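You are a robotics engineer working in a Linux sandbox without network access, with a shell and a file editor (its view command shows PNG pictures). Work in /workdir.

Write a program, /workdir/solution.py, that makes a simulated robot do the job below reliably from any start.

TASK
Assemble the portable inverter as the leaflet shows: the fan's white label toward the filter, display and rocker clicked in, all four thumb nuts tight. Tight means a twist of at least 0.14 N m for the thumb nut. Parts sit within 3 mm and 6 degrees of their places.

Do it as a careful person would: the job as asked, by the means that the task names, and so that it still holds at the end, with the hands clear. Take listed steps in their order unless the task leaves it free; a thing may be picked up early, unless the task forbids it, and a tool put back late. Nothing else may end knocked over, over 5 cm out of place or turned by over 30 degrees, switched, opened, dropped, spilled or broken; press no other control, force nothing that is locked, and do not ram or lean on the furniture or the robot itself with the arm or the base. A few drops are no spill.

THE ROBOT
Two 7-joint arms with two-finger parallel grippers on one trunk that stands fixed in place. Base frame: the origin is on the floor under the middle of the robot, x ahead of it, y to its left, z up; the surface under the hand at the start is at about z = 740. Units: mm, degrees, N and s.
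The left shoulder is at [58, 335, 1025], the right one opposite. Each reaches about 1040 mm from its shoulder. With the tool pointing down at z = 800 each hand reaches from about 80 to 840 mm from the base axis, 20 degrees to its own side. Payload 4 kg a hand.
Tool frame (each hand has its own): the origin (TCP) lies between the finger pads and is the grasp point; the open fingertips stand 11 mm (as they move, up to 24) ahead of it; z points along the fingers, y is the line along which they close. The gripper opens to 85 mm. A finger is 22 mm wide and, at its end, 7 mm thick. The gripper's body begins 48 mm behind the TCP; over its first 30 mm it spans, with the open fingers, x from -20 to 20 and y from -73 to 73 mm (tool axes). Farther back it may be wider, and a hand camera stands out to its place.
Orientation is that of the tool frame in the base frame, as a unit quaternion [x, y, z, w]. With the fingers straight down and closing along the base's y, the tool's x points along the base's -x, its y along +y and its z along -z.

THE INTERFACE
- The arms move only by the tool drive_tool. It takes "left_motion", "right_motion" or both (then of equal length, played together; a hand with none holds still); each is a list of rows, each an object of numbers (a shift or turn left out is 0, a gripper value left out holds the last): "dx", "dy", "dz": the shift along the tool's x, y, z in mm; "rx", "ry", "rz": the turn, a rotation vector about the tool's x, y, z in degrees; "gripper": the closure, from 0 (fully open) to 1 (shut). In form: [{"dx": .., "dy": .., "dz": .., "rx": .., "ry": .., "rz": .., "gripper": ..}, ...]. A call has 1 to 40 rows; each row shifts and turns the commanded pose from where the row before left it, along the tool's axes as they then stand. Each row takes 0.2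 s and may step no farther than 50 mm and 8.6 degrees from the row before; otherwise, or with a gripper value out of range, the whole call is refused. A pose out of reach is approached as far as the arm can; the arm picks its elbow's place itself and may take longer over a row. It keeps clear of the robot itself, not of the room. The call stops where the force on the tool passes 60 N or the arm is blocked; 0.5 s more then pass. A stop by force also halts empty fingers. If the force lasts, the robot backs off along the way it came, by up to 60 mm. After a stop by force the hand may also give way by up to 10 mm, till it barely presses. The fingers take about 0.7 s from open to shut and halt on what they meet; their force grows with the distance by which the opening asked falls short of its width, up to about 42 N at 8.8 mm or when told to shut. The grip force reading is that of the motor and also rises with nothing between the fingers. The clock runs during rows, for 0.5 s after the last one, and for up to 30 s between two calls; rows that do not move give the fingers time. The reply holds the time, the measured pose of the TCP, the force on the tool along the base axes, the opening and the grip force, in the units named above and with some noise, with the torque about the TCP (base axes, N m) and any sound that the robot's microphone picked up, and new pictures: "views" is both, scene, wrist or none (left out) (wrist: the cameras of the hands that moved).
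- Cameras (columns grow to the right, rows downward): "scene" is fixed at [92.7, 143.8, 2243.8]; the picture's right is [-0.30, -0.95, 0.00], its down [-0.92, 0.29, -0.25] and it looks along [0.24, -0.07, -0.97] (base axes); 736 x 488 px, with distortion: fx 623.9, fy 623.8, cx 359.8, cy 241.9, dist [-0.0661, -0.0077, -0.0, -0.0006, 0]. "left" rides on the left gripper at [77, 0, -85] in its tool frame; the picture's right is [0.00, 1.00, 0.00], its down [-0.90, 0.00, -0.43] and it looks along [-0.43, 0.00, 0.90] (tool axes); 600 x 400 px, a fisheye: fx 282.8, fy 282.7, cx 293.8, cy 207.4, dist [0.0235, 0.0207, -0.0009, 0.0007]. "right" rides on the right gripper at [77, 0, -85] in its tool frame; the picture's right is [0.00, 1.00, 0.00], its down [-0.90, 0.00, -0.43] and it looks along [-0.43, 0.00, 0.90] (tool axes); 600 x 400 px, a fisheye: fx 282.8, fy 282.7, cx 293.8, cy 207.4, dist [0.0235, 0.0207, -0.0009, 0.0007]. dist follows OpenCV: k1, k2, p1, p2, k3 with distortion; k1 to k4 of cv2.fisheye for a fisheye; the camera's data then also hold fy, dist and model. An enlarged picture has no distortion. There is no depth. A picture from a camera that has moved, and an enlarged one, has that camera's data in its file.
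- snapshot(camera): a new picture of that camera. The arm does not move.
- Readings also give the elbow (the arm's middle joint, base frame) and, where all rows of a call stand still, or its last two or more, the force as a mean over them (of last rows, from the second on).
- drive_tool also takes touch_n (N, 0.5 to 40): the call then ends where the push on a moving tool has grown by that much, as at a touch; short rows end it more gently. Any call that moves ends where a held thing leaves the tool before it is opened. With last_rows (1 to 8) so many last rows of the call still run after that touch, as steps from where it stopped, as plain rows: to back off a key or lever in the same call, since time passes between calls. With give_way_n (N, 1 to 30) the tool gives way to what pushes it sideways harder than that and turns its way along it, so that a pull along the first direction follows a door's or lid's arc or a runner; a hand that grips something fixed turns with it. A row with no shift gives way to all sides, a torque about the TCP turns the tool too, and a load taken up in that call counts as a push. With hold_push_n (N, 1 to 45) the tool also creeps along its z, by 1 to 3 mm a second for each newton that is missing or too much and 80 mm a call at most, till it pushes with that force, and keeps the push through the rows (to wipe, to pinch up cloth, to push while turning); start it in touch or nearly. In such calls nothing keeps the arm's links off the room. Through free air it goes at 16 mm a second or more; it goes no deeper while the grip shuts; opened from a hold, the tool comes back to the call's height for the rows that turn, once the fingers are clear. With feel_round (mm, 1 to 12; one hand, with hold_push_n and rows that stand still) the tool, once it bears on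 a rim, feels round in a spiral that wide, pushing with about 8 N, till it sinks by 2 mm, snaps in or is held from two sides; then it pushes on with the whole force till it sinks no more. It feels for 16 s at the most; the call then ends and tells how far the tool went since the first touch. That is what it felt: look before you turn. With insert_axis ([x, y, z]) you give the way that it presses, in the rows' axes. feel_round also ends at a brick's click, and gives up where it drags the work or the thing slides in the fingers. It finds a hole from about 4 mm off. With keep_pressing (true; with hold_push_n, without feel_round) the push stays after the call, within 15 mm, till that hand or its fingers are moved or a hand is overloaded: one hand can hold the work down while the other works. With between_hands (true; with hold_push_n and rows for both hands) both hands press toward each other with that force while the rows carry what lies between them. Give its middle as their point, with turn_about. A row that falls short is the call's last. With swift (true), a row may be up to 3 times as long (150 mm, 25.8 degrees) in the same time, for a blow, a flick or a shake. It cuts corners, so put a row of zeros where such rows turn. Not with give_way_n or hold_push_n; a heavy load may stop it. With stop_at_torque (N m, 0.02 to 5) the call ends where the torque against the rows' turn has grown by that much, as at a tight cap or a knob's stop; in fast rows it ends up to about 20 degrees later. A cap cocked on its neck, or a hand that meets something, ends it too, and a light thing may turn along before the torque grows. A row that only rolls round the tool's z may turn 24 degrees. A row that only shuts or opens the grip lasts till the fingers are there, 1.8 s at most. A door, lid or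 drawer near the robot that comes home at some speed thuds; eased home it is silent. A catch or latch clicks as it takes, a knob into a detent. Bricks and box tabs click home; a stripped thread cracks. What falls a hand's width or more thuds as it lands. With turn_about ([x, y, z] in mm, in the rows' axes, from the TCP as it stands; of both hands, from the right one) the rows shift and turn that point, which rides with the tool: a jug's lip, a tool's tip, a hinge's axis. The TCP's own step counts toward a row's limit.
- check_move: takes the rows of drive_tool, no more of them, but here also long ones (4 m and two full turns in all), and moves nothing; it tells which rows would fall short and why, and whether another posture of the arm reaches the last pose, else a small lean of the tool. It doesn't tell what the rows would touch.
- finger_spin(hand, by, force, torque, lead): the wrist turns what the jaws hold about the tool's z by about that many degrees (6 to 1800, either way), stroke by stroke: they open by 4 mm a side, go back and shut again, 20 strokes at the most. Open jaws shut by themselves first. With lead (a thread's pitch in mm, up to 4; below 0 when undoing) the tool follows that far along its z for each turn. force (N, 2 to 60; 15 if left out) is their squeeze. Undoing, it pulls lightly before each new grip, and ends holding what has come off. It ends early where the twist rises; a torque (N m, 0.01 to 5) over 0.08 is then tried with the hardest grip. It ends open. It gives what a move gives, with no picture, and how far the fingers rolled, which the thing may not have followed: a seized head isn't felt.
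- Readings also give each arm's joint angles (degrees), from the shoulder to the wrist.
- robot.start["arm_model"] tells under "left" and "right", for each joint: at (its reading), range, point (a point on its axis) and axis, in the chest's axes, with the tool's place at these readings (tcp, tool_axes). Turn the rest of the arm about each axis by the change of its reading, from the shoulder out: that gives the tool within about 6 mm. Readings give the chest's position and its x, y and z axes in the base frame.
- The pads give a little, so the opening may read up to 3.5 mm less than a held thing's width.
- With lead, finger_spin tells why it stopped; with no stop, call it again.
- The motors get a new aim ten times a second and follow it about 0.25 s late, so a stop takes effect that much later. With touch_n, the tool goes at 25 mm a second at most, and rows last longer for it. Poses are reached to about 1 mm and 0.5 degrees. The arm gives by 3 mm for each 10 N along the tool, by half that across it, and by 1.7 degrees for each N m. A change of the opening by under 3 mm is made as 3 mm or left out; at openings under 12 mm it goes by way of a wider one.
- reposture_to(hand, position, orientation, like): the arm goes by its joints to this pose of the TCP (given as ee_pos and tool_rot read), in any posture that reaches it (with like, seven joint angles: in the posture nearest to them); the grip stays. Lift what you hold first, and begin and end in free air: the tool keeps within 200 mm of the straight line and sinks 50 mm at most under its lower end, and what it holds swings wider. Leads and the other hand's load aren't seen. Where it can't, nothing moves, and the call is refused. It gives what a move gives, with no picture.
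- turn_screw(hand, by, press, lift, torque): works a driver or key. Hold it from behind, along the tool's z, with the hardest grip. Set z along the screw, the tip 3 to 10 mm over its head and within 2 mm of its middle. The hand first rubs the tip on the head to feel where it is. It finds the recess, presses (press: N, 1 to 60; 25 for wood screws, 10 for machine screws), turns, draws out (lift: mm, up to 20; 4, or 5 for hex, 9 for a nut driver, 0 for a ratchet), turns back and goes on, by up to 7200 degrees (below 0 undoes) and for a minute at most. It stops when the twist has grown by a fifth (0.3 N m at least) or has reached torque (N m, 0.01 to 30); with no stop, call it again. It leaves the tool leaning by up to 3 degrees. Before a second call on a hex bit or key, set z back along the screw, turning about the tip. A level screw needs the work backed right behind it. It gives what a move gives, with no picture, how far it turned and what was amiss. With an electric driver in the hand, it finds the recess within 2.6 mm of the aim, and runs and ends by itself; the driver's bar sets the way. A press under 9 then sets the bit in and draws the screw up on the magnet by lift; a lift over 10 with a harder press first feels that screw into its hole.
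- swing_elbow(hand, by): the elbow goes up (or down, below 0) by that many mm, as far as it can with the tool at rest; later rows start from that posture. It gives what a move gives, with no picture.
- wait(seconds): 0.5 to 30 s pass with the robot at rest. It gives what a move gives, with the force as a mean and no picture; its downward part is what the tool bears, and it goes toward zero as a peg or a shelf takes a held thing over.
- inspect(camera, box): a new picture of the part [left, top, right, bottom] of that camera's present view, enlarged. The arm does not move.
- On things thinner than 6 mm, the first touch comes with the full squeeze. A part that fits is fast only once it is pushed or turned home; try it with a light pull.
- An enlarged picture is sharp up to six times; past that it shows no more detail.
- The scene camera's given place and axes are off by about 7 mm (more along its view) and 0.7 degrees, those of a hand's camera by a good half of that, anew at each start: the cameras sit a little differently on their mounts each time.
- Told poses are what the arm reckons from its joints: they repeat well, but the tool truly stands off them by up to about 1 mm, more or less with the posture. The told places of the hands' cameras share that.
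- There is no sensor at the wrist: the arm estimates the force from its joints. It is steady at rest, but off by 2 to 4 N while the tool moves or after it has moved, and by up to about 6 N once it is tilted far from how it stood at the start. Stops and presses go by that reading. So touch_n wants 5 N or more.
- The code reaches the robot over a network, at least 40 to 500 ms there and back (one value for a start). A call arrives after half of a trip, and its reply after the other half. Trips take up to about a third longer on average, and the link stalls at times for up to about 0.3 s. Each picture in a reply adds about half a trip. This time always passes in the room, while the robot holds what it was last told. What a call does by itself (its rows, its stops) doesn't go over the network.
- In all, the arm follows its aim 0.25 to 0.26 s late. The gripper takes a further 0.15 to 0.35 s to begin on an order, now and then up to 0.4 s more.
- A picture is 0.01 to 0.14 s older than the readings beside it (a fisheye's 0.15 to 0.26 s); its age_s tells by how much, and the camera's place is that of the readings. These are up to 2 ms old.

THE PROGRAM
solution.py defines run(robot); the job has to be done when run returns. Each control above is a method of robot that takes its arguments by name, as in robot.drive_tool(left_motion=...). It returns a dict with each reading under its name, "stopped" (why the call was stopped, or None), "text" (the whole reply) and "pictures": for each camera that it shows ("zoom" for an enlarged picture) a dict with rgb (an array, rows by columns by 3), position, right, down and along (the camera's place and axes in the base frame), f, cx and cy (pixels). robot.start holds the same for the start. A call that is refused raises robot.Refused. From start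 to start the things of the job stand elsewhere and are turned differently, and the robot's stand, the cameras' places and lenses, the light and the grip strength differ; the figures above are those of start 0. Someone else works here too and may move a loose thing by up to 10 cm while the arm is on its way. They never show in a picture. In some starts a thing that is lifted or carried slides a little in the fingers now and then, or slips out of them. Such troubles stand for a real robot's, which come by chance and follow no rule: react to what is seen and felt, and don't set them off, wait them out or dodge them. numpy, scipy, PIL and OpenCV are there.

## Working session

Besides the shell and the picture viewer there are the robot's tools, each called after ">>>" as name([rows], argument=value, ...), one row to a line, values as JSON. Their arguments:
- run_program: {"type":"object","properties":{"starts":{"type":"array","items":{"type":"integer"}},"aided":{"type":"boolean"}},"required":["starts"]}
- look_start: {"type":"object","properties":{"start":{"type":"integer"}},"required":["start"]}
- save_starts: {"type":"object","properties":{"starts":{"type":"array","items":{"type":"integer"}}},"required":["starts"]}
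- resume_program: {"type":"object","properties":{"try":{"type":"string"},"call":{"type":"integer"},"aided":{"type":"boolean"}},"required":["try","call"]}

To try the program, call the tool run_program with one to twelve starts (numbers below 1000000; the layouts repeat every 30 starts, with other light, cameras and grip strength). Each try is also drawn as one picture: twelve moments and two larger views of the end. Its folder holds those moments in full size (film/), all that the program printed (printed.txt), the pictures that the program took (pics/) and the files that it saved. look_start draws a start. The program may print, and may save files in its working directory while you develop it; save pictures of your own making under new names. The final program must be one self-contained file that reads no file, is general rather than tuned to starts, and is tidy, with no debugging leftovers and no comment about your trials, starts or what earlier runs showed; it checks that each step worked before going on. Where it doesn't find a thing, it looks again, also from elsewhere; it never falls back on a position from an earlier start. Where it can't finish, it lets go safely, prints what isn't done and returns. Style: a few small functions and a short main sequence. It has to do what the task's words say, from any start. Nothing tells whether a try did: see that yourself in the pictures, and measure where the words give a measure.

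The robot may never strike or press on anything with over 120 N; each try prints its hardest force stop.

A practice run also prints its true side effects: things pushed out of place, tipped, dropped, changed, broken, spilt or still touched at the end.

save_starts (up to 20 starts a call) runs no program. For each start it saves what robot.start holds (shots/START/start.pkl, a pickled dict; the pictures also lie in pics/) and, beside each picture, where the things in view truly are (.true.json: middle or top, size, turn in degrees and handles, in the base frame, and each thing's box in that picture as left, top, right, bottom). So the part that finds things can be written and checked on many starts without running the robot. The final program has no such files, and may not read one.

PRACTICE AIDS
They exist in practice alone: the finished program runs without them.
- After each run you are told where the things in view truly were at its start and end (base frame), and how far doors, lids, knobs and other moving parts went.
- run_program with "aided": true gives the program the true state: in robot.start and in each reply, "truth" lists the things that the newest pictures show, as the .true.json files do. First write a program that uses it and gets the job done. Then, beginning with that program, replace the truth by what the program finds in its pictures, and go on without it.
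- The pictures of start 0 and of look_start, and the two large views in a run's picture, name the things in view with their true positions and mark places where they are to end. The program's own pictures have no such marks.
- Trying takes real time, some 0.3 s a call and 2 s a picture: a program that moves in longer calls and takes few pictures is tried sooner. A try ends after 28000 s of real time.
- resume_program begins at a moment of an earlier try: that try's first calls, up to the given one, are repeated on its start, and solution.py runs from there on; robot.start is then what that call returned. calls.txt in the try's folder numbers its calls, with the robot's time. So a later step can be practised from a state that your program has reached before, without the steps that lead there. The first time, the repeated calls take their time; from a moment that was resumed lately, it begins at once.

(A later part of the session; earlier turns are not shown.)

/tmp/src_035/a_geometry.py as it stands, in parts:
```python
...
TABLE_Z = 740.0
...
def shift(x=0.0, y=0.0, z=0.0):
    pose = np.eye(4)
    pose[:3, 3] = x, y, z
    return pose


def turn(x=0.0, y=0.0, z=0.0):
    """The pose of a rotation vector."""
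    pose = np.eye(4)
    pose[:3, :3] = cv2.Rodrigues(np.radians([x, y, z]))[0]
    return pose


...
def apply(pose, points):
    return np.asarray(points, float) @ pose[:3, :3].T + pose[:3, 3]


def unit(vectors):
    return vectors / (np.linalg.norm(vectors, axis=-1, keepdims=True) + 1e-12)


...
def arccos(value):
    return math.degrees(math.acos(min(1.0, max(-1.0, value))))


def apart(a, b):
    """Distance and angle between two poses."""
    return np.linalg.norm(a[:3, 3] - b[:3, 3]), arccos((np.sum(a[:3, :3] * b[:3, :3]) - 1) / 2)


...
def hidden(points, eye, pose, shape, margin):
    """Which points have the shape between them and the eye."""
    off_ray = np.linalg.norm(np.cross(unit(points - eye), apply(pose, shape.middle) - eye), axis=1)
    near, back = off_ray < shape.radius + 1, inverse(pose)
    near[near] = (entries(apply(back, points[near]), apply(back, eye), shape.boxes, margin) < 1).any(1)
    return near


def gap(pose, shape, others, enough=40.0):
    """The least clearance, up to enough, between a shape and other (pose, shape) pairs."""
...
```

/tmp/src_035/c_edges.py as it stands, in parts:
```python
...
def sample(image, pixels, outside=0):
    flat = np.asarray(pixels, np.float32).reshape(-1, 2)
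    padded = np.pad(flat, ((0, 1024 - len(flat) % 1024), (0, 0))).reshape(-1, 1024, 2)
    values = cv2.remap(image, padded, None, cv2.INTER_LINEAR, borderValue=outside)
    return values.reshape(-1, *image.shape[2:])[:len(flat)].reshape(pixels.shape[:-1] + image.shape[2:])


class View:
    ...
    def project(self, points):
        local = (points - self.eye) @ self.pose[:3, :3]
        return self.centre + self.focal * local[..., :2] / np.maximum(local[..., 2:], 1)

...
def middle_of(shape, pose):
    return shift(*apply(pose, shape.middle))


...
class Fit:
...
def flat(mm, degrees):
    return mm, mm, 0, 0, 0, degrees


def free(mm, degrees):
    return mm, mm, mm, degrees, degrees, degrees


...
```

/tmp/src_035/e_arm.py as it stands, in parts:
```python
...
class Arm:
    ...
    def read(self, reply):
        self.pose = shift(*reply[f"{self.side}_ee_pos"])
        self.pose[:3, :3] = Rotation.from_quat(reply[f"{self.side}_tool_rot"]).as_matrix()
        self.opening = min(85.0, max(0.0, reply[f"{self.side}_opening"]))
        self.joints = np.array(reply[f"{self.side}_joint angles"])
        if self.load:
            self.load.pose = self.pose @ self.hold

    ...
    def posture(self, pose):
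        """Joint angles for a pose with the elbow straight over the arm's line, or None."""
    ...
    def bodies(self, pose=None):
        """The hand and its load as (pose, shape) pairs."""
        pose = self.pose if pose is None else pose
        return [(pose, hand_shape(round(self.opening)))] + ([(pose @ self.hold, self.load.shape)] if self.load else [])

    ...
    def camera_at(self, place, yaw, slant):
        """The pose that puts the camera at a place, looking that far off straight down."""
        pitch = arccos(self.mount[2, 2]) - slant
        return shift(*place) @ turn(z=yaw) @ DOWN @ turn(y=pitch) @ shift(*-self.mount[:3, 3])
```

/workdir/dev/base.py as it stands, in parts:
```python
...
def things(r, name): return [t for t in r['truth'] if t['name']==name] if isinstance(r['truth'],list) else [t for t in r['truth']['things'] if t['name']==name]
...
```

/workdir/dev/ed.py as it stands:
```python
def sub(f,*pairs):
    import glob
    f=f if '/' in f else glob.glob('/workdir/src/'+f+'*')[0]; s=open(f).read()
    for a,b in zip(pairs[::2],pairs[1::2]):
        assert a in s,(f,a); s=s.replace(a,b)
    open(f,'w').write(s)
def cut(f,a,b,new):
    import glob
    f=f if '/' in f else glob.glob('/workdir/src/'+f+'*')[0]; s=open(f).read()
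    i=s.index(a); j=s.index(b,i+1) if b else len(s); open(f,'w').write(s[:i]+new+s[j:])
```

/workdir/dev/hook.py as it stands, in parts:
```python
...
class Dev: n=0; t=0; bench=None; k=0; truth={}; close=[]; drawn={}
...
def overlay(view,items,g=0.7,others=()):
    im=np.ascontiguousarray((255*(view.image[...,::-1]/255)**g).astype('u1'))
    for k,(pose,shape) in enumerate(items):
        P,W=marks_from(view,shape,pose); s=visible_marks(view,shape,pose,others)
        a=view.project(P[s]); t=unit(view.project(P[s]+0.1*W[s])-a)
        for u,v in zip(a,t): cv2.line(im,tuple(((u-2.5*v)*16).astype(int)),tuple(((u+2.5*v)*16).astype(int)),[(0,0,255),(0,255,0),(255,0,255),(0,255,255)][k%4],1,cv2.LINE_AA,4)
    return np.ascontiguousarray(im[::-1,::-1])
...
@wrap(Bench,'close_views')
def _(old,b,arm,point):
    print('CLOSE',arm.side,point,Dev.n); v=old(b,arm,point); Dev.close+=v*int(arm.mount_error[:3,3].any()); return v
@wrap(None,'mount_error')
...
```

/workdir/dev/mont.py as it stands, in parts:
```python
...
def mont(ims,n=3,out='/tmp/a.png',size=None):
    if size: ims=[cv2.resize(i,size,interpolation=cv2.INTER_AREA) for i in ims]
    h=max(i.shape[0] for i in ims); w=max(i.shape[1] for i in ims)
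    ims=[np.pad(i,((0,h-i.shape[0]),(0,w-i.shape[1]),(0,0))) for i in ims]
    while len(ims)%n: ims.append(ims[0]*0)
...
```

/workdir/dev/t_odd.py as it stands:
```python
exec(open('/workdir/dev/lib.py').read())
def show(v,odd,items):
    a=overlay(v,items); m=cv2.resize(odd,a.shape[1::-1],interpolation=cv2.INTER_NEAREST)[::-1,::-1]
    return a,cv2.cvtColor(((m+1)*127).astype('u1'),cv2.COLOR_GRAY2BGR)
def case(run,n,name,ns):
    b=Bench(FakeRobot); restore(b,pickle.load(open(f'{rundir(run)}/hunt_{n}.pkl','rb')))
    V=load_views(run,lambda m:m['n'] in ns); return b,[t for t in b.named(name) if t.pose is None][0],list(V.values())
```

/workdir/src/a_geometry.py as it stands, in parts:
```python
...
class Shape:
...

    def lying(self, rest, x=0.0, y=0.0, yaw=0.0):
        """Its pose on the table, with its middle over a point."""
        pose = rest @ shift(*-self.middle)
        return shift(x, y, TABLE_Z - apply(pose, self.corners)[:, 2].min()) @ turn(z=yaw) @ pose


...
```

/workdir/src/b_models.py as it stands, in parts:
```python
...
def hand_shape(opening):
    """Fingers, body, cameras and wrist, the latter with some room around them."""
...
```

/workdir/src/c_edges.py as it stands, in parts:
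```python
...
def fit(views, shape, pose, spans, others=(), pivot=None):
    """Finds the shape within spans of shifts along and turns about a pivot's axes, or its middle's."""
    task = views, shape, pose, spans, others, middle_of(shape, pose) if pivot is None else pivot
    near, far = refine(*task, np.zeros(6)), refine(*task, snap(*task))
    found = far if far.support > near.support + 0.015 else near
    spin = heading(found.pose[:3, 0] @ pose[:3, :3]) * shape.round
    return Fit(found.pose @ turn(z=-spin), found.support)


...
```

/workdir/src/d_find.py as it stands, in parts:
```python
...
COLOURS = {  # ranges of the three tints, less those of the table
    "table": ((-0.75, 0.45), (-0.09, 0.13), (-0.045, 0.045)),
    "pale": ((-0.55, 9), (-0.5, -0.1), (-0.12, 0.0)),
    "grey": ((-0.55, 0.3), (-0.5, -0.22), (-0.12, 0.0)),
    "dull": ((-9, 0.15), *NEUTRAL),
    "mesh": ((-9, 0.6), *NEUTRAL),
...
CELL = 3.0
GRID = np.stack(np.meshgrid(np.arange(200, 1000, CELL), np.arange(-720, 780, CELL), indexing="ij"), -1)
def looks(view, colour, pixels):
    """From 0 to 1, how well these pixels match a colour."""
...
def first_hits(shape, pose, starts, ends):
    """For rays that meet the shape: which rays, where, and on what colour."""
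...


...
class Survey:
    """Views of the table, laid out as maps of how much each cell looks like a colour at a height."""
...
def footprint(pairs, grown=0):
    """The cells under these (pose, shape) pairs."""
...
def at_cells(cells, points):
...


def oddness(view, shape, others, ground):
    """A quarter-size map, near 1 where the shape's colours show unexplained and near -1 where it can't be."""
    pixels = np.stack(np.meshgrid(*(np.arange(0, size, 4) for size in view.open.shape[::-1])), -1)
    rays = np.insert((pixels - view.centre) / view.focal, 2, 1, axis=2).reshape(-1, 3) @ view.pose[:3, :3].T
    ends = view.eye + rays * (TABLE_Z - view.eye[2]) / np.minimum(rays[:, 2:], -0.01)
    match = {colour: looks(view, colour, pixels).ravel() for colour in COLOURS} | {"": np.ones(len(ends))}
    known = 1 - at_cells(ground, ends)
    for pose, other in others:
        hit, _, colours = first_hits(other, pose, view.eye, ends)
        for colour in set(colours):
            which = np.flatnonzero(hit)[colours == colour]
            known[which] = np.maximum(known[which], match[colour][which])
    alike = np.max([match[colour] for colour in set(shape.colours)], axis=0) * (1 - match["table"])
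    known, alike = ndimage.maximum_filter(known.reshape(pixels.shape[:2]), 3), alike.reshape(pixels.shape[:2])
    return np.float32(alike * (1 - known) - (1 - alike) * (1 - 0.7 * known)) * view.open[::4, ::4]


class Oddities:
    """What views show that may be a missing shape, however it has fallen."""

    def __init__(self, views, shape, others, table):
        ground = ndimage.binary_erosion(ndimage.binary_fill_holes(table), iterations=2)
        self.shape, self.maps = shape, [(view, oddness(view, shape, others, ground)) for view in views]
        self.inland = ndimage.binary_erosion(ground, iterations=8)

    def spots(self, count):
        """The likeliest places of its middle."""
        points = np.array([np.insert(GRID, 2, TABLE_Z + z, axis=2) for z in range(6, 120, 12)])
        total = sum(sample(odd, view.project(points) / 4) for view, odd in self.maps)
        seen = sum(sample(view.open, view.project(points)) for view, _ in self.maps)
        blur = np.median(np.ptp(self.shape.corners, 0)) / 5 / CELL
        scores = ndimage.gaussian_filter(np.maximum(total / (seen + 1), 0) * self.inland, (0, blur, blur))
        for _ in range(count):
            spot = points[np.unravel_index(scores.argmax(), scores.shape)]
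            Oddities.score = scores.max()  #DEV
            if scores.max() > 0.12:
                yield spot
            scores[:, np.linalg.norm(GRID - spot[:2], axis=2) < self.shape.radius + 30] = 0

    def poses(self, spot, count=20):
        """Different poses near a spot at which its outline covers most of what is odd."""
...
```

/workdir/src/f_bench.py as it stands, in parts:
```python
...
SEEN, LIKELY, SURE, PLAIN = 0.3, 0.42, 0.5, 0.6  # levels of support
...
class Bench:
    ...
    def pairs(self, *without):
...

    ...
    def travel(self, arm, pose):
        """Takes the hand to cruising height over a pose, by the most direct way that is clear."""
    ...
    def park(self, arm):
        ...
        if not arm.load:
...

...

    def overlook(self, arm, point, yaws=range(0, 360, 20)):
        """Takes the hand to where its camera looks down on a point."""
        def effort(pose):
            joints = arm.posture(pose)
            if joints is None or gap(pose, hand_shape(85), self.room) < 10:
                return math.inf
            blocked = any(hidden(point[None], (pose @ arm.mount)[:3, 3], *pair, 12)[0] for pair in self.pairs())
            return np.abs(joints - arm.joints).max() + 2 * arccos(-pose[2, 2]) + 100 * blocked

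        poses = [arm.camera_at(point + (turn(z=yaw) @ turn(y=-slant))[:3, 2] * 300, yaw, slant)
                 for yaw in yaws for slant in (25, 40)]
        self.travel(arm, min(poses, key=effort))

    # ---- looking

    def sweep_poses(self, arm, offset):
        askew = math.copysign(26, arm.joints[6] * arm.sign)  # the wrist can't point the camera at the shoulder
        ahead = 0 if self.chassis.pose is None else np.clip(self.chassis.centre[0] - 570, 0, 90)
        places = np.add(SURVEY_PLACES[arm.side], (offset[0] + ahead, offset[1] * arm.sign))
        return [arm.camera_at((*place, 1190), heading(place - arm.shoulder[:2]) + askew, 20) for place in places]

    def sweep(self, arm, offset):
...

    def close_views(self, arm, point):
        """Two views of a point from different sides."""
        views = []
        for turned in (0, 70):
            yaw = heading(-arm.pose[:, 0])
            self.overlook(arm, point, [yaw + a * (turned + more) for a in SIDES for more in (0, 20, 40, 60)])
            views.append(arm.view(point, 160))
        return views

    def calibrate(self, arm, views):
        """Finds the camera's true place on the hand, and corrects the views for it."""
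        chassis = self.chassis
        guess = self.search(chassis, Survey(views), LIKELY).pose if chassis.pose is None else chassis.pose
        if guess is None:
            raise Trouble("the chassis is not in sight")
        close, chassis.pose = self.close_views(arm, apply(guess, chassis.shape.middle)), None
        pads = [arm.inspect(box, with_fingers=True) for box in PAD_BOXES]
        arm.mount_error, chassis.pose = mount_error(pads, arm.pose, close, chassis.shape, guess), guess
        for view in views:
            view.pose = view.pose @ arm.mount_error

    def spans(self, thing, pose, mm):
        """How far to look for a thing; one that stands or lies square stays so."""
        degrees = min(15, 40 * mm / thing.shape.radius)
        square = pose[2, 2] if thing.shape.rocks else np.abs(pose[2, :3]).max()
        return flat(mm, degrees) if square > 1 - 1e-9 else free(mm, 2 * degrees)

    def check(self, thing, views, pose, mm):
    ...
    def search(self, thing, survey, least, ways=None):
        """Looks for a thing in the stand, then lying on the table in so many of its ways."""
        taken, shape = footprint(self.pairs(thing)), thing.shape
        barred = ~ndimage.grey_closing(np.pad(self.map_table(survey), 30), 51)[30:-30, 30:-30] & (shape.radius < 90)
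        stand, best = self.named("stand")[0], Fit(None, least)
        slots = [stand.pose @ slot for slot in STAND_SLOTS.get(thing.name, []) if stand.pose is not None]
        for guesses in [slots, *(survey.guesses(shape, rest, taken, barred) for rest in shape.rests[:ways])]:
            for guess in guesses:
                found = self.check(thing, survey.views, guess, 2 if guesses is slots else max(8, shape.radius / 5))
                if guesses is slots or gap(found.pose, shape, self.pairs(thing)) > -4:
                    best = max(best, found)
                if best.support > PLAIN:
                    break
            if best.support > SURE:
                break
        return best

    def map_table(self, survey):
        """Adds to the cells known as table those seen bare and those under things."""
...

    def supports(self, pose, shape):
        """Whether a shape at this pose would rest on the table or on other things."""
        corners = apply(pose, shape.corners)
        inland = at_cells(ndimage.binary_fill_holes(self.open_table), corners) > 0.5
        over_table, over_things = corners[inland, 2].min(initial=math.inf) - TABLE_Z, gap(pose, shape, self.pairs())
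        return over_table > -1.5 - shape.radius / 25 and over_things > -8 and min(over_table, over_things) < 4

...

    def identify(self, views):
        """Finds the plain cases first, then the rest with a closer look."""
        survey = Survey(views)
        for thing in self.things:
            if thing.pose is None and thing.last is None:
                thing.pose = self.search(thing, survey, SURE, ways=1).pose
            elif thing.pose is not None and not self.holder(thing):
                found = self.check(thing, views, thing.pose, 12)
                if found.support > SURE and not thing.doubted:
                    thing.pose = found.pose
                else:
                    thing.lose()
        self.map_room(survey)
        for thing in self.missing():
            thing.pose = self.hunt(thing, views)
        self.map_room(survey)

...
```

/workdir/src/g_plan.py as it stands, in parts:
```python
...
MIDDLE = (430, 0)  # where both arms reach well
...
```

View /tmp/a.png

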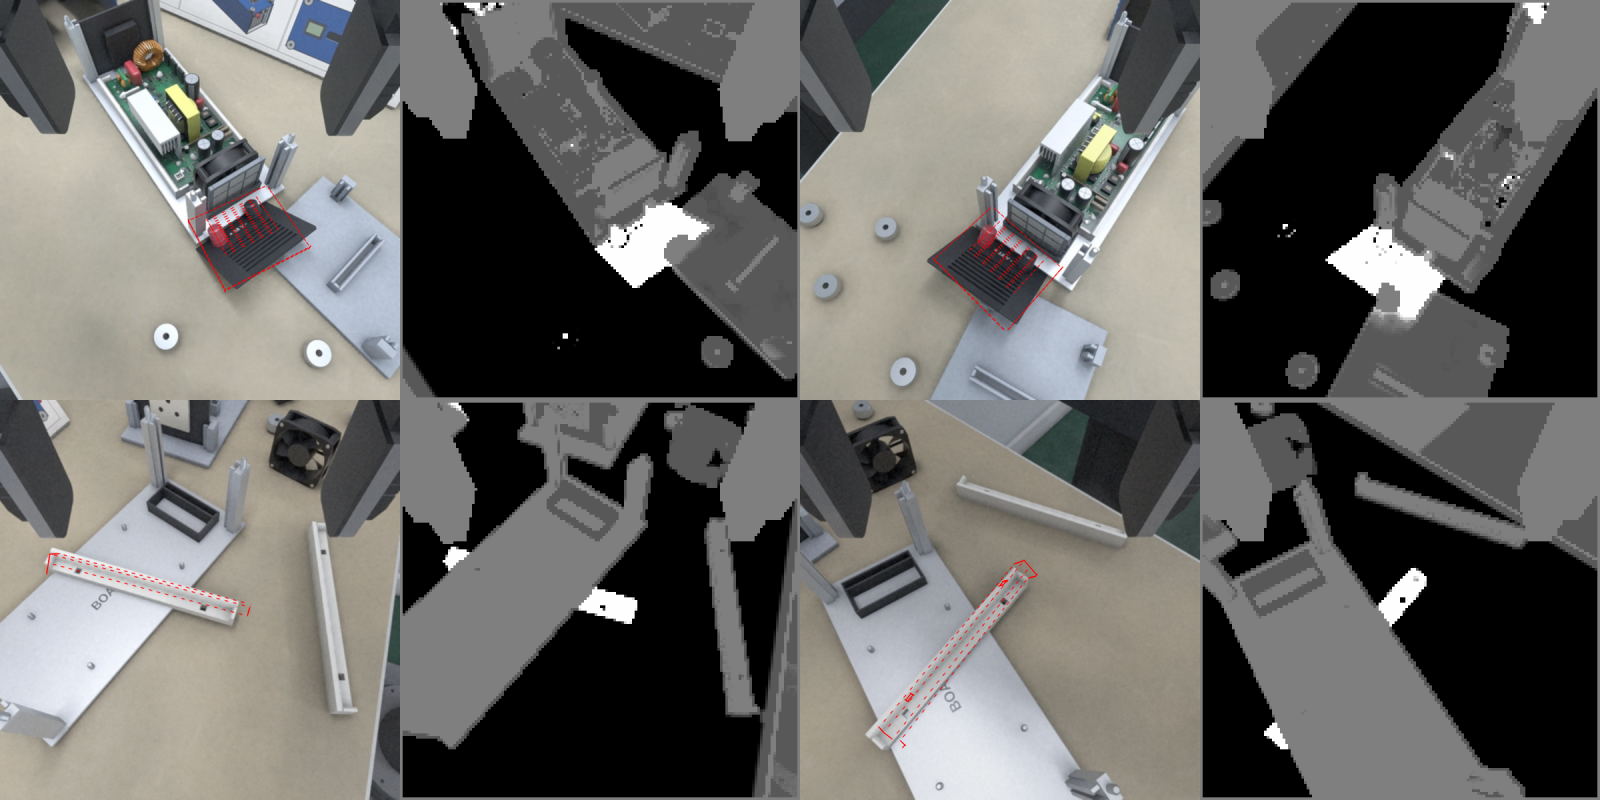

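```bash
cd /workdir && cp -r src /tmp/src_037 && cat > /tmp/e.py <<'E'
exec(open('/workdir/dev/ed.py').read())
sub('c','''    """Finds the shape within spans of shifts along and turns about a pivot's axes, or its middle's."""
    task = views, shape, pose, spans, others, middle_of(shape, pose) if pivot is None else pivot
''','''    """Finds the shape within spans of shifts along and turns about a pivot's axes."""
    if pivot is None:  # its middle, with level axes unless it may shift alike in all ways
        pivot = pose @ shift(*shape.middle) if spans[0] == spans[2] else middle_of(shape, pose)
    task = views, shape, pose, spans, others, pivot
''')
cut('d','def oddness(','','''def oddness(view, shape, others, ground):
    """Quarter-size maps: near 1 where the shape's colours show unexplained, near -1 where it can't be; and the depth."""
    pixels = np.stack(np.meshgrid(*(np.arange(0, size, 4) for size in view.open.shape[::-1])), -1)
    rays = np.insert((pixels - view.centre) / view.focal, 2, 1, axis=2).reshape(-1, 3) @ view.pose[:3, :3].T
    ends = view.eye + rays * (TABLE_Z - view.eye[2]) / np.minimum(rays[:, 2:], -0.01)
    match = {colour: looks(view, colour, pixels).ravel() for colour in COLOURS} | {"": np.ones(len(ends))}
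    known, depth = 1 - at_cells(ground, ends), np.linalg.norm(ends - view.eye, axis=1)
    for pose, other in others:
        hit, points, colours = first_hits(other, pose, view.eye, ends)
        depth[hit] = np.minimum(depth[hit], np.linalg.norm(points - view.eye, axis=1))
        for colour in set(colours):
            which = np.flatnonzero(hit)[colours == colour]
            known[which] = np.maximum(known[which], match[colour][which])
    alike = np.max([match[colour] for colour in set(shape.colours)], axis=0) * (1 - match["table"])
    known, alike, depth = np.float32([known, alike, depth]).reshape(3, *pixels.shape[:2])
    known = ndimage.maximum_filter(known, 3)
    return alike * (1 - known) - (1 - alike) * (1 - 0.4 * known), depth


class Oddities:
    """What views show that may be a missing shape, however it has fallen."""

    def __init__(self, views, shape, others, table):
        ground = ndimage.binary_erosion(ndimage.binary_fill_holes(table), iterations=2)
        self.shape, self.maps = shape, {view: oddness(view, shape, others, ground) for view in views}
        self.inland = ndimage.binary_erosion(ground, iterations=5)
        self.vacant = self.inland & ~footprint(others)

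    def at(self, view, points):
        """Whether a view shows these points, and how odd they look in it."""
        (odd, depth), pixels = self.maps[view], view.project(points)
        shown = sample(view.open, pixels) * (np.linalg.norm(points - view.eye, axis=-1) < sample(depth, pixels / 4) + 3)
        return np.array([shown, shown * sample(odd, pixels / 4)])

    def spots(self, count, around, reach):
        """The likeliest (score, place) of its middle; table near by that no view shows counts a little."""
        points = np.array([np.insert(GRID, 2, TABLE_Z + z, axis=2) for z in range(6, 120, 12)])
        near = np.exp(-0.5 * (np.linalg.norm(GRID - around[:2], axis=2) / reach) ** 2)
        seen, total = sum(self.at(view, points) for view in self.maps)
        total[0] += 0.2 * self.vacant
        blur = np.median(np.ptp(self.shape.corners, 0)) / 5 / CELL
        scores = ndimage.gaussian_filter(np.maximum(total / (seen + 1), 0) * self.inland, (0, blur, blur)) * near
        for _ in range(count):
            spot = points[np.unravel_index(scores.argmax(), scores.shape)]
            if scores.max() > 0.1:
                yield scores.max(), spot
            scores[:, np.linalg.norm(GRID - spot[:2], axis=2) < self.shape.radius + 30] = 0

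    def poses(self, spot, count=20):
        """Different poses near a spot at which its outline covers most of what is odd."""
        random, hull = np.random.default_rng(0), spatial.ConvexHull(self.shape.corners - self.shape.middle)
        triangles = hull.points[hull.simplices]
        areas = np.cumsum(np.linalg.norm(np.cross(*np.diff(triangles, axis=1).transpose(1, 0, 2)), axis=1))
        chosen = np.searchsorted(areas / areas[-1], np.linspace(0, 1, 160))
        points = np.einsum("ij,ijk->ik", random.dirichlet((1, 1, 1), 160), triangles[chosen])

        def cover(middles, turns):
            back = turns.inv().as_matrix()
            placed, normals = points @ back + middles[:, None], hull.equations[chosen, :3] @ back
            covers = -np.maximum(TABLE_Z - placed[..., 2], 0).sum(1)
            for view in self.maps:
                sights = (view.eye - middles) / math.dist(view.eye, spot)
                sizes = np.einsum("ijk,ik->ij", normals, sights / np.linalg.norm(sights, axis=1, keepdims=True) ** 3)
                covers += (self.at(view, placed)[1] * np.maximum(sizes, 0)).sum(1)
            return covers

        middles, turns = np.tile(spot, (3000, 1)), Rotation.random(3000, 0)
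        best = np.argsort(-cover(middles, turns))[:150]
        for size in np.geomspace(0.25, 0.03, 14):
            nudges = random.normal(size=(2, 150, 20, 3)) * size * (np.arange(20) > 0)[:, None]
            turns = Rotation.from_rotvec(nudges[0].reshape(-1, 3)) * turns[np.repeat(best, 20)]
            steps = nudges[1].reshape(-1, 3) * (np.ptp(hull.points, 0) + self.shape.radius / 2) / 3
            middles = np.repeat(middles[best], 20, 0) + turns.apply(steps)
            covers = cover(middles, turns)
            best = covers.reshape(150, 20).argmax(1) + 20 * np.arange(150)
        ranked = (shift(*middles[i]) @ turn(*turns[i].as_rotvec(degrees=True)) for i in best[np.argsort(-covers[best])])
        return self.shape.distinct(pose @ shift(*-self.shape.middle) for pose in ranked)[:count]


''')
sub('a','''    def lying(self''','''    def distinct(self, poses):
        """Those of the poses that are turned unlike all before them."""
        kept = []
        for pose in poses:
            if all(apart(pose @ same, other)[1] > 20 for other in kept for same in self.symmetries):
                kept.append(pose)
        return kept

    def alike(self, pose):
        """The poses in which it fills much the same room as in this one."""
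        size = np.ptp(self.corners, 0)
        ways = [turn(*way.as_rotvec(degrees=True)) for way in Rotation.create_group("O")
                if np.abs(np.abs(way.apply(size)) - size).max() < 0.2 * size.max()]
        return self.distinct([pose, *(pose @ shift(*self.middle) @ way @ shift(*-self.middle) for way in ways)])

    def lying(self''')
cut('f','    def overlook(','    # ---- looking','''    def overlook(self, arm, point, earlier):
        """Takes the hand to where its camera looks down on a point, from another side than the earlier views."""
        def effort(pose):
            joints, eye = arm.posture(pose), (pose @ arm.mount)[:3, 3]
            if joints is None or gap(pose, hand_shape(85), self.room + self.other(arm).bodies()) < 10:
                return math.inf
            blocked = any(hidden(point[None], eye, *pair, 5)[0] for pair in self.pairs())
            spread = min((arccos(unit((eye - point)[:2]) @ unit((view.eye - point)[:2])) for view in earlier), default=180)
            return np.abs(joints - arm.joints).max() + 2 * arccos(-pose[2, 2]) + 250 * blocked + 4 * max(0, 100 - spread)

        poses = [arm.camera_at(point + (turn(z=yaw) @ turn(y=-slant))[:3, 2] * 300, yaw, slant)
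                 for yaw in range(0, 360, 20) for slant in (25, 40)]
        self.travel(arm, min(poses, key=effort))

''')
cut('f','    def close_views(','    def calibrate(','''    def close_views(self, arm, point, sides, *radii):
        """For each radius, views of a point from so many sides."""
        series = [[] for _ in radii]
        for _ in range(sides):
            self.overlook(arm, point, series[0])
            for views, radius in zip(series, radii):
                views.append(arm.view(point, radius))
        return series

''')
sub('f','''        close, chassis.pose = self.close_views(arm, apply(guess, chassis.shape.middle)), None
''','''        close, = self.close_views(arm, apply(guess, chassis.shape.middle), 2, 160)
        chassis.pose = None
''','''        degrees = min(15, 40 * mm / thing.shape.radius)
        square = pose[2, 2] if thing.shape.rocks else np.abs(pose[2, :3]).max()
        return flat(mm, degrees) if square > 1 - 1e-9 else free(mm, 2 * degrees)
''','''        shape, size = thing.shape, np.ptp(thing.shape.corners, 0)
        if (pose[2, 2] if shape.rocks else np.abs(pose[2, :3]).max()) > 1 - 1e-9:
            return flat(mm, min(15, 40 * mm / shape.radius))
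        return mm, mm, mm, *np.minimum(30, 130 * mm / np.sqrt(size @ size - size ** 2))
''','''        barred = ~ndimage.grey_closing(np.pad(self.map_table(survey), 30), 51)[30:-30, 30:-30] & (shape.radius < 90)
''','''        bays = 51 if thing.last is None else 9  # where things not yet found cut into the table's edge
        barred = ~ndimage.grey_closing(np.pad(ndimage.binary_fill_holes(self.map_table(survey)), 30), bays)[30:-30, 30:-30]
        barred &= shape.radius < 90
''')
cut('f','    def supports(','    def identify(','''    def restfulness(self, pose, shape):
        """From 0 to 1, how well a shape at this pose would rest on the table or on other things."""
        corners = apply(pose, shape.corners)
        inland = at_cells(ndimage.binary_fill_holes(self.open_table), corners) > 0.5
        over_table, over_things = corners[inland, 2].min(initial=math.inf) - TABLE_Z, gap(pose, shape, self.pairs())
        faults = (-over_table - 1 - shape.radius / 50) / 10, (-over_things - 2) / 30, (min(over_table, over_things) - 3) / 10
        return max(0.0, 1 - max(0.0, *faults))

    def search_fallen(self, thing, views, guesses, around, reach):
        """Looks in close views round a place for a thing that lies anyhow, also on others."""
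        def check(pose, mm, doubt=0.06):
            found = self.check(thing, views, pose, mm)
            in_view = math.dist(apply(found.pose, shape.middle)[:2], around[:2]) < reach
            return Fit(found.pose, found.support * self.restfulness(found.pose, shape) * in_view - doubt)

        shape = thing.shape
        fits = [check(guess, 12, 0) for guess in (*guesses, self.search(thing, Survey(views), SEEN).pose) if guess is not None]
        if max(fits, default=Fit(None, 0.0)).support < 0.7:
            oddities = Oddities(views, shape, self.pairs(), self.open_table)
            for _, spot in oddities.spots(1, around, reach):
                askew = [check(guess, 6) for guess in oddities.poses(spot)]
                askew += [check(found.pose, 14) for found in sorted(askew)[-4:]]
                askew += [check(guess, 8) for guess in shape.alike(max(askew).pose)]
                askew += [check(found.pose, 4) for found in sorted(askew)[-2:]]
                fits += [check(shape.lying(shape.rests[0], *spot[:2]), 6, 0), *askew]
        return max(fits, default=Fit(None, 0.0))

    def hints(self, thing, views, guess):
        """Places to look for a missing thing: where it was, where it seems to be, and where views show something odd."""
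        was = None if thing.last is None else np.minimum(apply(thing.last, thing.shape.middle), (np.inf, np.inf, TABLE_Z + 40))
        oddities = Oddities(views, thing.shape, self.pairs(), self.open_table)
        hints = [*oddities.spots(4, MIDDLE, 2000)] if was is None else [(PLAIN, was), *oddities.spots(4, was, 300)]
        if guess.pose is not None:
            hints.append((guess.support, apply(guess.pose, thing.shape.middle)))
        return [spot for _, spot in sorted(hints, key=lambda hint: -hint[0])]

    def hunt(self, thing, views):
        """Looks from three sides wherever there is a hint of a missing thing; returns its pose or None."""
        best, visited, radius = Fit(None, LIKELY), [], thing.shape.radius
        while best.support < SURE and len(visited) < 4:
            guess = self.search(thing, Survey(views), SEEN)
            spots = [spot for spot in self.hints(thing, views, guess) if all(math.dist(spot, other) > 30 for other in visited)]
            if not spots:
                break
            arm = self.arms[int(spots[0][1] > 0)]
            visited.append(spots[0])
            with contextlib.suppress(Trouble):
                wide, sharp = self.close_views(arm, spots[0], 3, 190, 1.5 * radius + 40)
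                views += wide
                best = max(best, self.search_fallen(thing, sharp, (guess.pose, thing.last, best.pose), spots[0], radius / 2 + 35))
            self.park(arm)
        return best.pose

''')
sub('/workdir/dev/hook.py','''def _(old,b,arm,point):
    print('CLOSE',arm.side,point,Dev.n); v=old(b,arm,point); Dev.close+=v*''','''def _(old,b,arm,point,*a):
    print('CLOSE',arm.side,point,Dev.n); v=old(b,arm,point,*a); Dev.close+=v[-1]*''')
E
python /tmp/e.py; export OMP_NUM_THREADS=1 OPENBLAS_NUM_THREADS=1; cat > /tmp/t4.py <<'E'
exec(open('/workdir/dev/t_odd.py').read())
ims=[]
for *a,at in [('037_start310',471,'louvre',(474,477),(525,-160)),('037_start311',145,'rail',(155,158),(560,90)),('037_start310',153,'fan',(156,159),(402,-188)),('037_start319',164,'fan',(167,170),(460,-174))]:
    b,t,C=case(*a); t0=time.time()
    f=b.search_fallen(t,C,[],np.array(at),t.shape.radius/2+35); print(a,f.support,apply(f.pose,t.shape.middle),f.pose[2,:3],b.restfulness(f.pose,t.shape),time.time()-t0)
    ims+=[overlay(v,[(f.pose,t.shape)])[100:500,100:500] for v in C]
mont(ims,4,size=(400,400))
b,t,C=case('037_start319',710,'nut',range(686,717)); t.last=shift(697,-109,900)
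for vs in (C[:6],C):
    t0=time.time(); g=b.search(t,Survey(vs),SEEN); print(g.support,b.hints(t,vs,g),list(Oddities(vs,t.shape,b.pairs(),b.open_table).spots(4,(697,-109),300)),time.time()-t0)
E
python /tmp/t4.py
```

```text
['037_start310', 471, 'louvre', (474, 477)] 0.7714390222568213 [ 531.76 -164.61  771.86] [ 0.76 -0.   -0.65] 1.0 15.662806034088135
['037_start311', 145, 'rail', (155, 158)] 0.7571629653358063 [570.77  92.88 754.12] [-0.01  0.    1.  ] 1.0 19.0175678730011
['037_start310', 153, 'fan', (156, 159)] 0.6196490240862988 [ 401.49 -188.23  759.08] [ 0.96 -0.02  0.29] 1.0 11.318552732467651
['037_start319', 164, 'fan', (167, 170)] 0.6024656878996413 [ 460.3  -174.13  762.67] [-0.88 -0.47  0.  ] 1.0 11.65416145324707
0.41584201662336084 [array([ 697., -109.,  780.]), array([ 806.99, -255.77,  750.3 ]), array([722., -75., 746.]), array([ 686., -240.,  746.]), array([ 698., -111.,  746.]), array([ 692., -156.,  746.])] [(np.float64(0.25769413273618874), array([722., -75., 746.])), (np.float64(0.2102003298184138), array([ 686., -240.,  746.])), (np.float64(0.19984421816769232), array([ 698., -111.,  746.])), (np.float64(0.19743448498673194), array([ 692., -156.,  746.]))] 7.36745285987854
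0.3 [array([ 697., -109.,  780.]), array([950., 177., 746.]), array([806., -99., 854.]), array([698., -90., 746.]), array([935., 219., 746.])] [(np.float64(0.2634848436305077), array([950., 177., 746.])), (np.float64(0.2592221343513292), array([806., -99., 854.])), (np.float64(0.19930737816388983), array([698., -90., 746.])), (np.float64(0.19659804965616853), array([935., 219., 746.]))] 7.474308729171753
```

View /tmp/a.png

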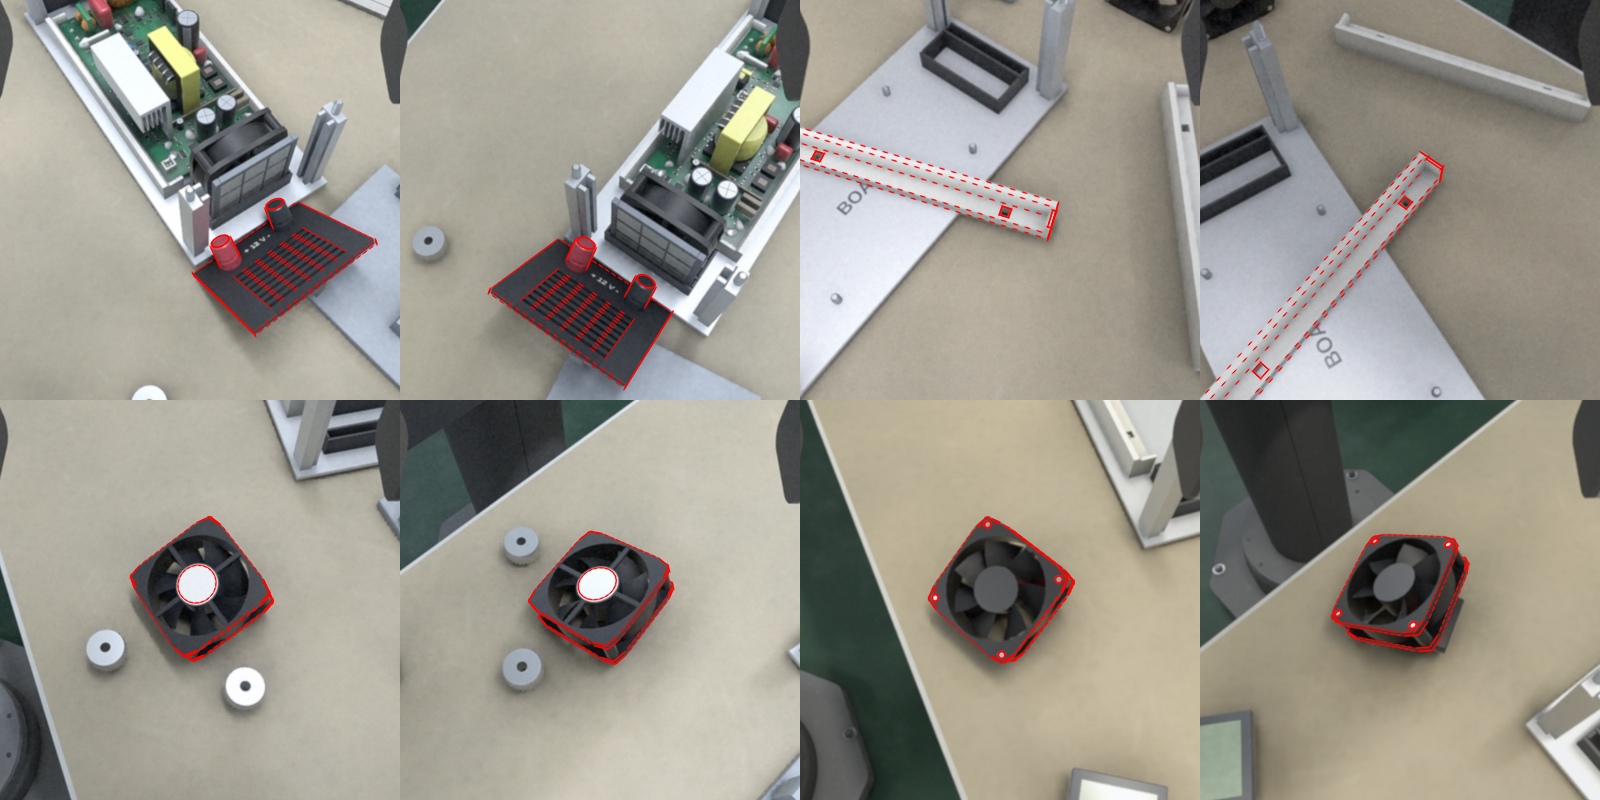

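```bash
cd /workdir && ls && wc -l src/* && cat build.sh && cat dev/mkres.sh && cat dev/fast.py && cat dev/drop.py && cat dev/toss.py
```

```text
__pycache__
build.sh
dev
pics
runs
shots
solution.py
src
start0
   191 src/a_geometry.py
   264 src/b_models.py
   235 src/c_edges.py
   252 src/d_find.py
   163 src/e_arm.py
   352 src/f_bench.py
   207 src/g_plan.py
   227 src/h_steps.py
   285 src/i_job.py
  2176 total
#!/bin/sh
# ./build.sh dev|final
cd /workdir
if [ "$1" = final ]; then cat src/*.py | grep -v '#DEV' > solution.py; else cat src/*.py dev/hook.py $2 > solution.py; fi
python -m py_compile solution.py && wc -l solution.py
#!/bin/sh
# mkres.sh RUN CALL [STEPS] : build that resumes from a saved state
cd /workdir; cat dev/fast.py > /tmp/r.py; cat >> /tmp/r.py <<X
exec(open('/workdir/dev/resume.py').read())
@main
def _(robot):
    b,k=resumed(robot,'/workdir/runs/$1/state_$2.pkl')
    for seat in SEATS[k:k+${3:-99}]:
        if not persist(b,lambda:mount(b,seat)): break
    stand_clear(b)
X
./build.sh dev /tmp/r.py

# nuts are only started
def screw_down(arm,h):
    arm.load=None; arm.call("finger_spin", hand=arm.side, by=170, lead=0.8, torque=TWIST)
@wrap(None,'seat_error')
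def _(old,b,arm,thing,place):
    e=old(b,arm,thing,place); return (e[0],e[1]-5*(thing.name=='nut'))

# practice only: lets parts fall on their first carry, and goes on past a failed step
Dev.rng=None; Dev.dropped=set(); Dev.due=None
DROP=os.environ.get('X') or 'rail fan filter board outlet louvre cover display rocker nut'
@wrap(None,'pick_up')
def _(old,b,thing,take):
    if Dev.rng is None:
        Dev.rng=np.random.default_rng(int(abs(b.arms[0].robot.start['left_ee_pos'][0]*10+b.arms[0].robot.start['right_ee_pos'][2]*1000))); Dev.which=set(Dev.rng.choice(DROP.split(),NDROP,replace=False)); print('WILL DROP',Dev.which)
    old(b,thing,take)
    if thing.name in Dev.dropped or thing.name not in Dev.which: return
    Dev.dropped.add(thing.name); arm=take.arm; u=Dev.rng.random()
    if u>0.3: b.rise(arm)
    if u>0.55:
        d=(b.chassis.centre-thing.centre)[:2]*Dev.rng.uniform(0.1,0.9); arm.move_to(b.drawn_in(arm,shift(*d)@arm.aim))
    print('DROP',thing.name,round(u,2),thing.centre); arm.load=None; thing.lose(); arm.open_to(arm.opening+7)
    raise Trouble(f'the {thing.name} was let fall')
NDROP=6
@wrap(None,'persist')
def _(old,b,step,tries=4):
    if not old(b,step,tries): print('Trouble: GAVE UP'); Dev.k+=1
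    return Dev.k<2

# practice only: lets parts fall over the open table again and again, and fetches them each time
TOSSES=dict(rail=1,rocker=1,nut=1)
FAILED=set()
@wrap(None,'lower')
def _(old,b,arm,seat,place):
    ok=old(b,arm,seat,place)
    if seat.name in('filter','display','fan','outlet','cover') and seat.name not in FAILED: FAILED.add(seat.name); return False
    return ok
def toss(b,arm,rng):
    thing=arm.load
    for _ in range(100):
        poses=[p for ps in itertools.islice(free_spots(b,thing,thing.shape.rests[0]),2) for p in ps]
        c=apply(poses[rng.integers(len(poses))],thing.shape.middle) if poses else np.array([*MIDDLE,750])
        tool=turn(*rng.normal(size=2)*22,0)@turn(z=rng.uniform(0,360))@DOWN
        tool=shift(*(c-apply(tool@arm.hold,thing.shape.middle)))@tool
        low=min(apply(body,shape.corners)[:,2].min() for body,shape in arm.bodies(tool))
        tool=shift(z=TABLE_Z+rng.uniform(25,70)-low)@tool
        if arm.strain(tool,b.raised(arm,tool))<3 and min(gap(*body,b.pairs(thing)+b.room) for z in (0,40,80) for body in arm.bodies(shift(z=z)@tool))>8: break
    else: tool=arm.aim
    b.travel(arm,tool); arm.move_to(tool)
    print('DROP',thing.name,round(thing.centre[2]-TABLE_Z),thing.centre); arm.load=None; thing.lose(); arm.open_to(arm.opening+9); stand_clear(b)
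def recover(b,thing,seat,look):
    if look: look.clear(); b.survey()
    give=fetch(b,thing,seat.goals(b.chassis,thing.shape),**seat.limits); arm=give.arm
    b.rise(arm); measure_load(b,arm,[arm.view(thing.centre,thing.shape.radius+30)])
    print('GOT',thing.name,'%.1f %.1f'%apart(arm.hold,inverse(arm.grip.pose)))
    if not hold_suits(b,arm,seat,inverse(b.chassis.pose)@shift(z=-seat.short)@give.pose): set_aside(b,arm); raise Trouble('unsuited')
def run(robot):
    out=sys.stdout; sys.stdout=open('log.txt','w',buffering=1); os.makedirs('ov',exist_ok=True); Dev.t0=time.time(); cv2.setNumThreads(1)
    seed=int(abs(robot.start['left_ee_pos'][0]*10+robot.start['right_ee_pos'][2]*1000)); rng=np.random.default_rng(seed)
    try:
        b=Bench(Spy(robot)); persist(b,lambda:None); bad=0
        for seat in SEATS[:12]:
            thing=b.named(seat.name)[0]; look=[]; ok=True
            if 0:
                global UPRIGHT_REACH
                keep=UPRIGHT_REACH; UPRIGHT_REACH=stud_reach(b,b.chassis.pose)-8; print('DRAWTEST',b.chassis.centre); persist(b,lambda:draw_near(b),1); print('DRAWN',b.chassis.centre); UPRIGHT_REACH=keep
            persist(b,lambda:draw_near(b),2)
            for _ in range(TOSSES.get(seat.name,0)):
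                ok=persist(b,lambda:recover(b,thing,seat,look),3)
                if not ok: break
                try: toss(b,b.holder(thing),rng)
                except Trouble as t: print('Trouble: toss',t); stand_clear(b)
                look=[1]
            def last():
                if look or thing.pose is None: look.clear(); b.survey()
                recover(b,thing,seat,look) if seat.name in('nut','rail') else 0; mount(b,seat)
            if not persist(b,last,3): print('Trouble: GAVE UP'); bad+=1
            for arm in b.arms:
                if arm.load: persist(b,lambda:arm.load and set_aside(b,arm),2)
            if bad: break
        stand_clear(b)
    except Exception: traceback.print_exc(file=sys.stdout); print(traceback.format_exc()[-200:],file=out)
    print(f'== END call={Dev.n} t={Dev.t} real={time.time()-Dev.t0:.0f} cpu={time.process_time():.0f}')
```

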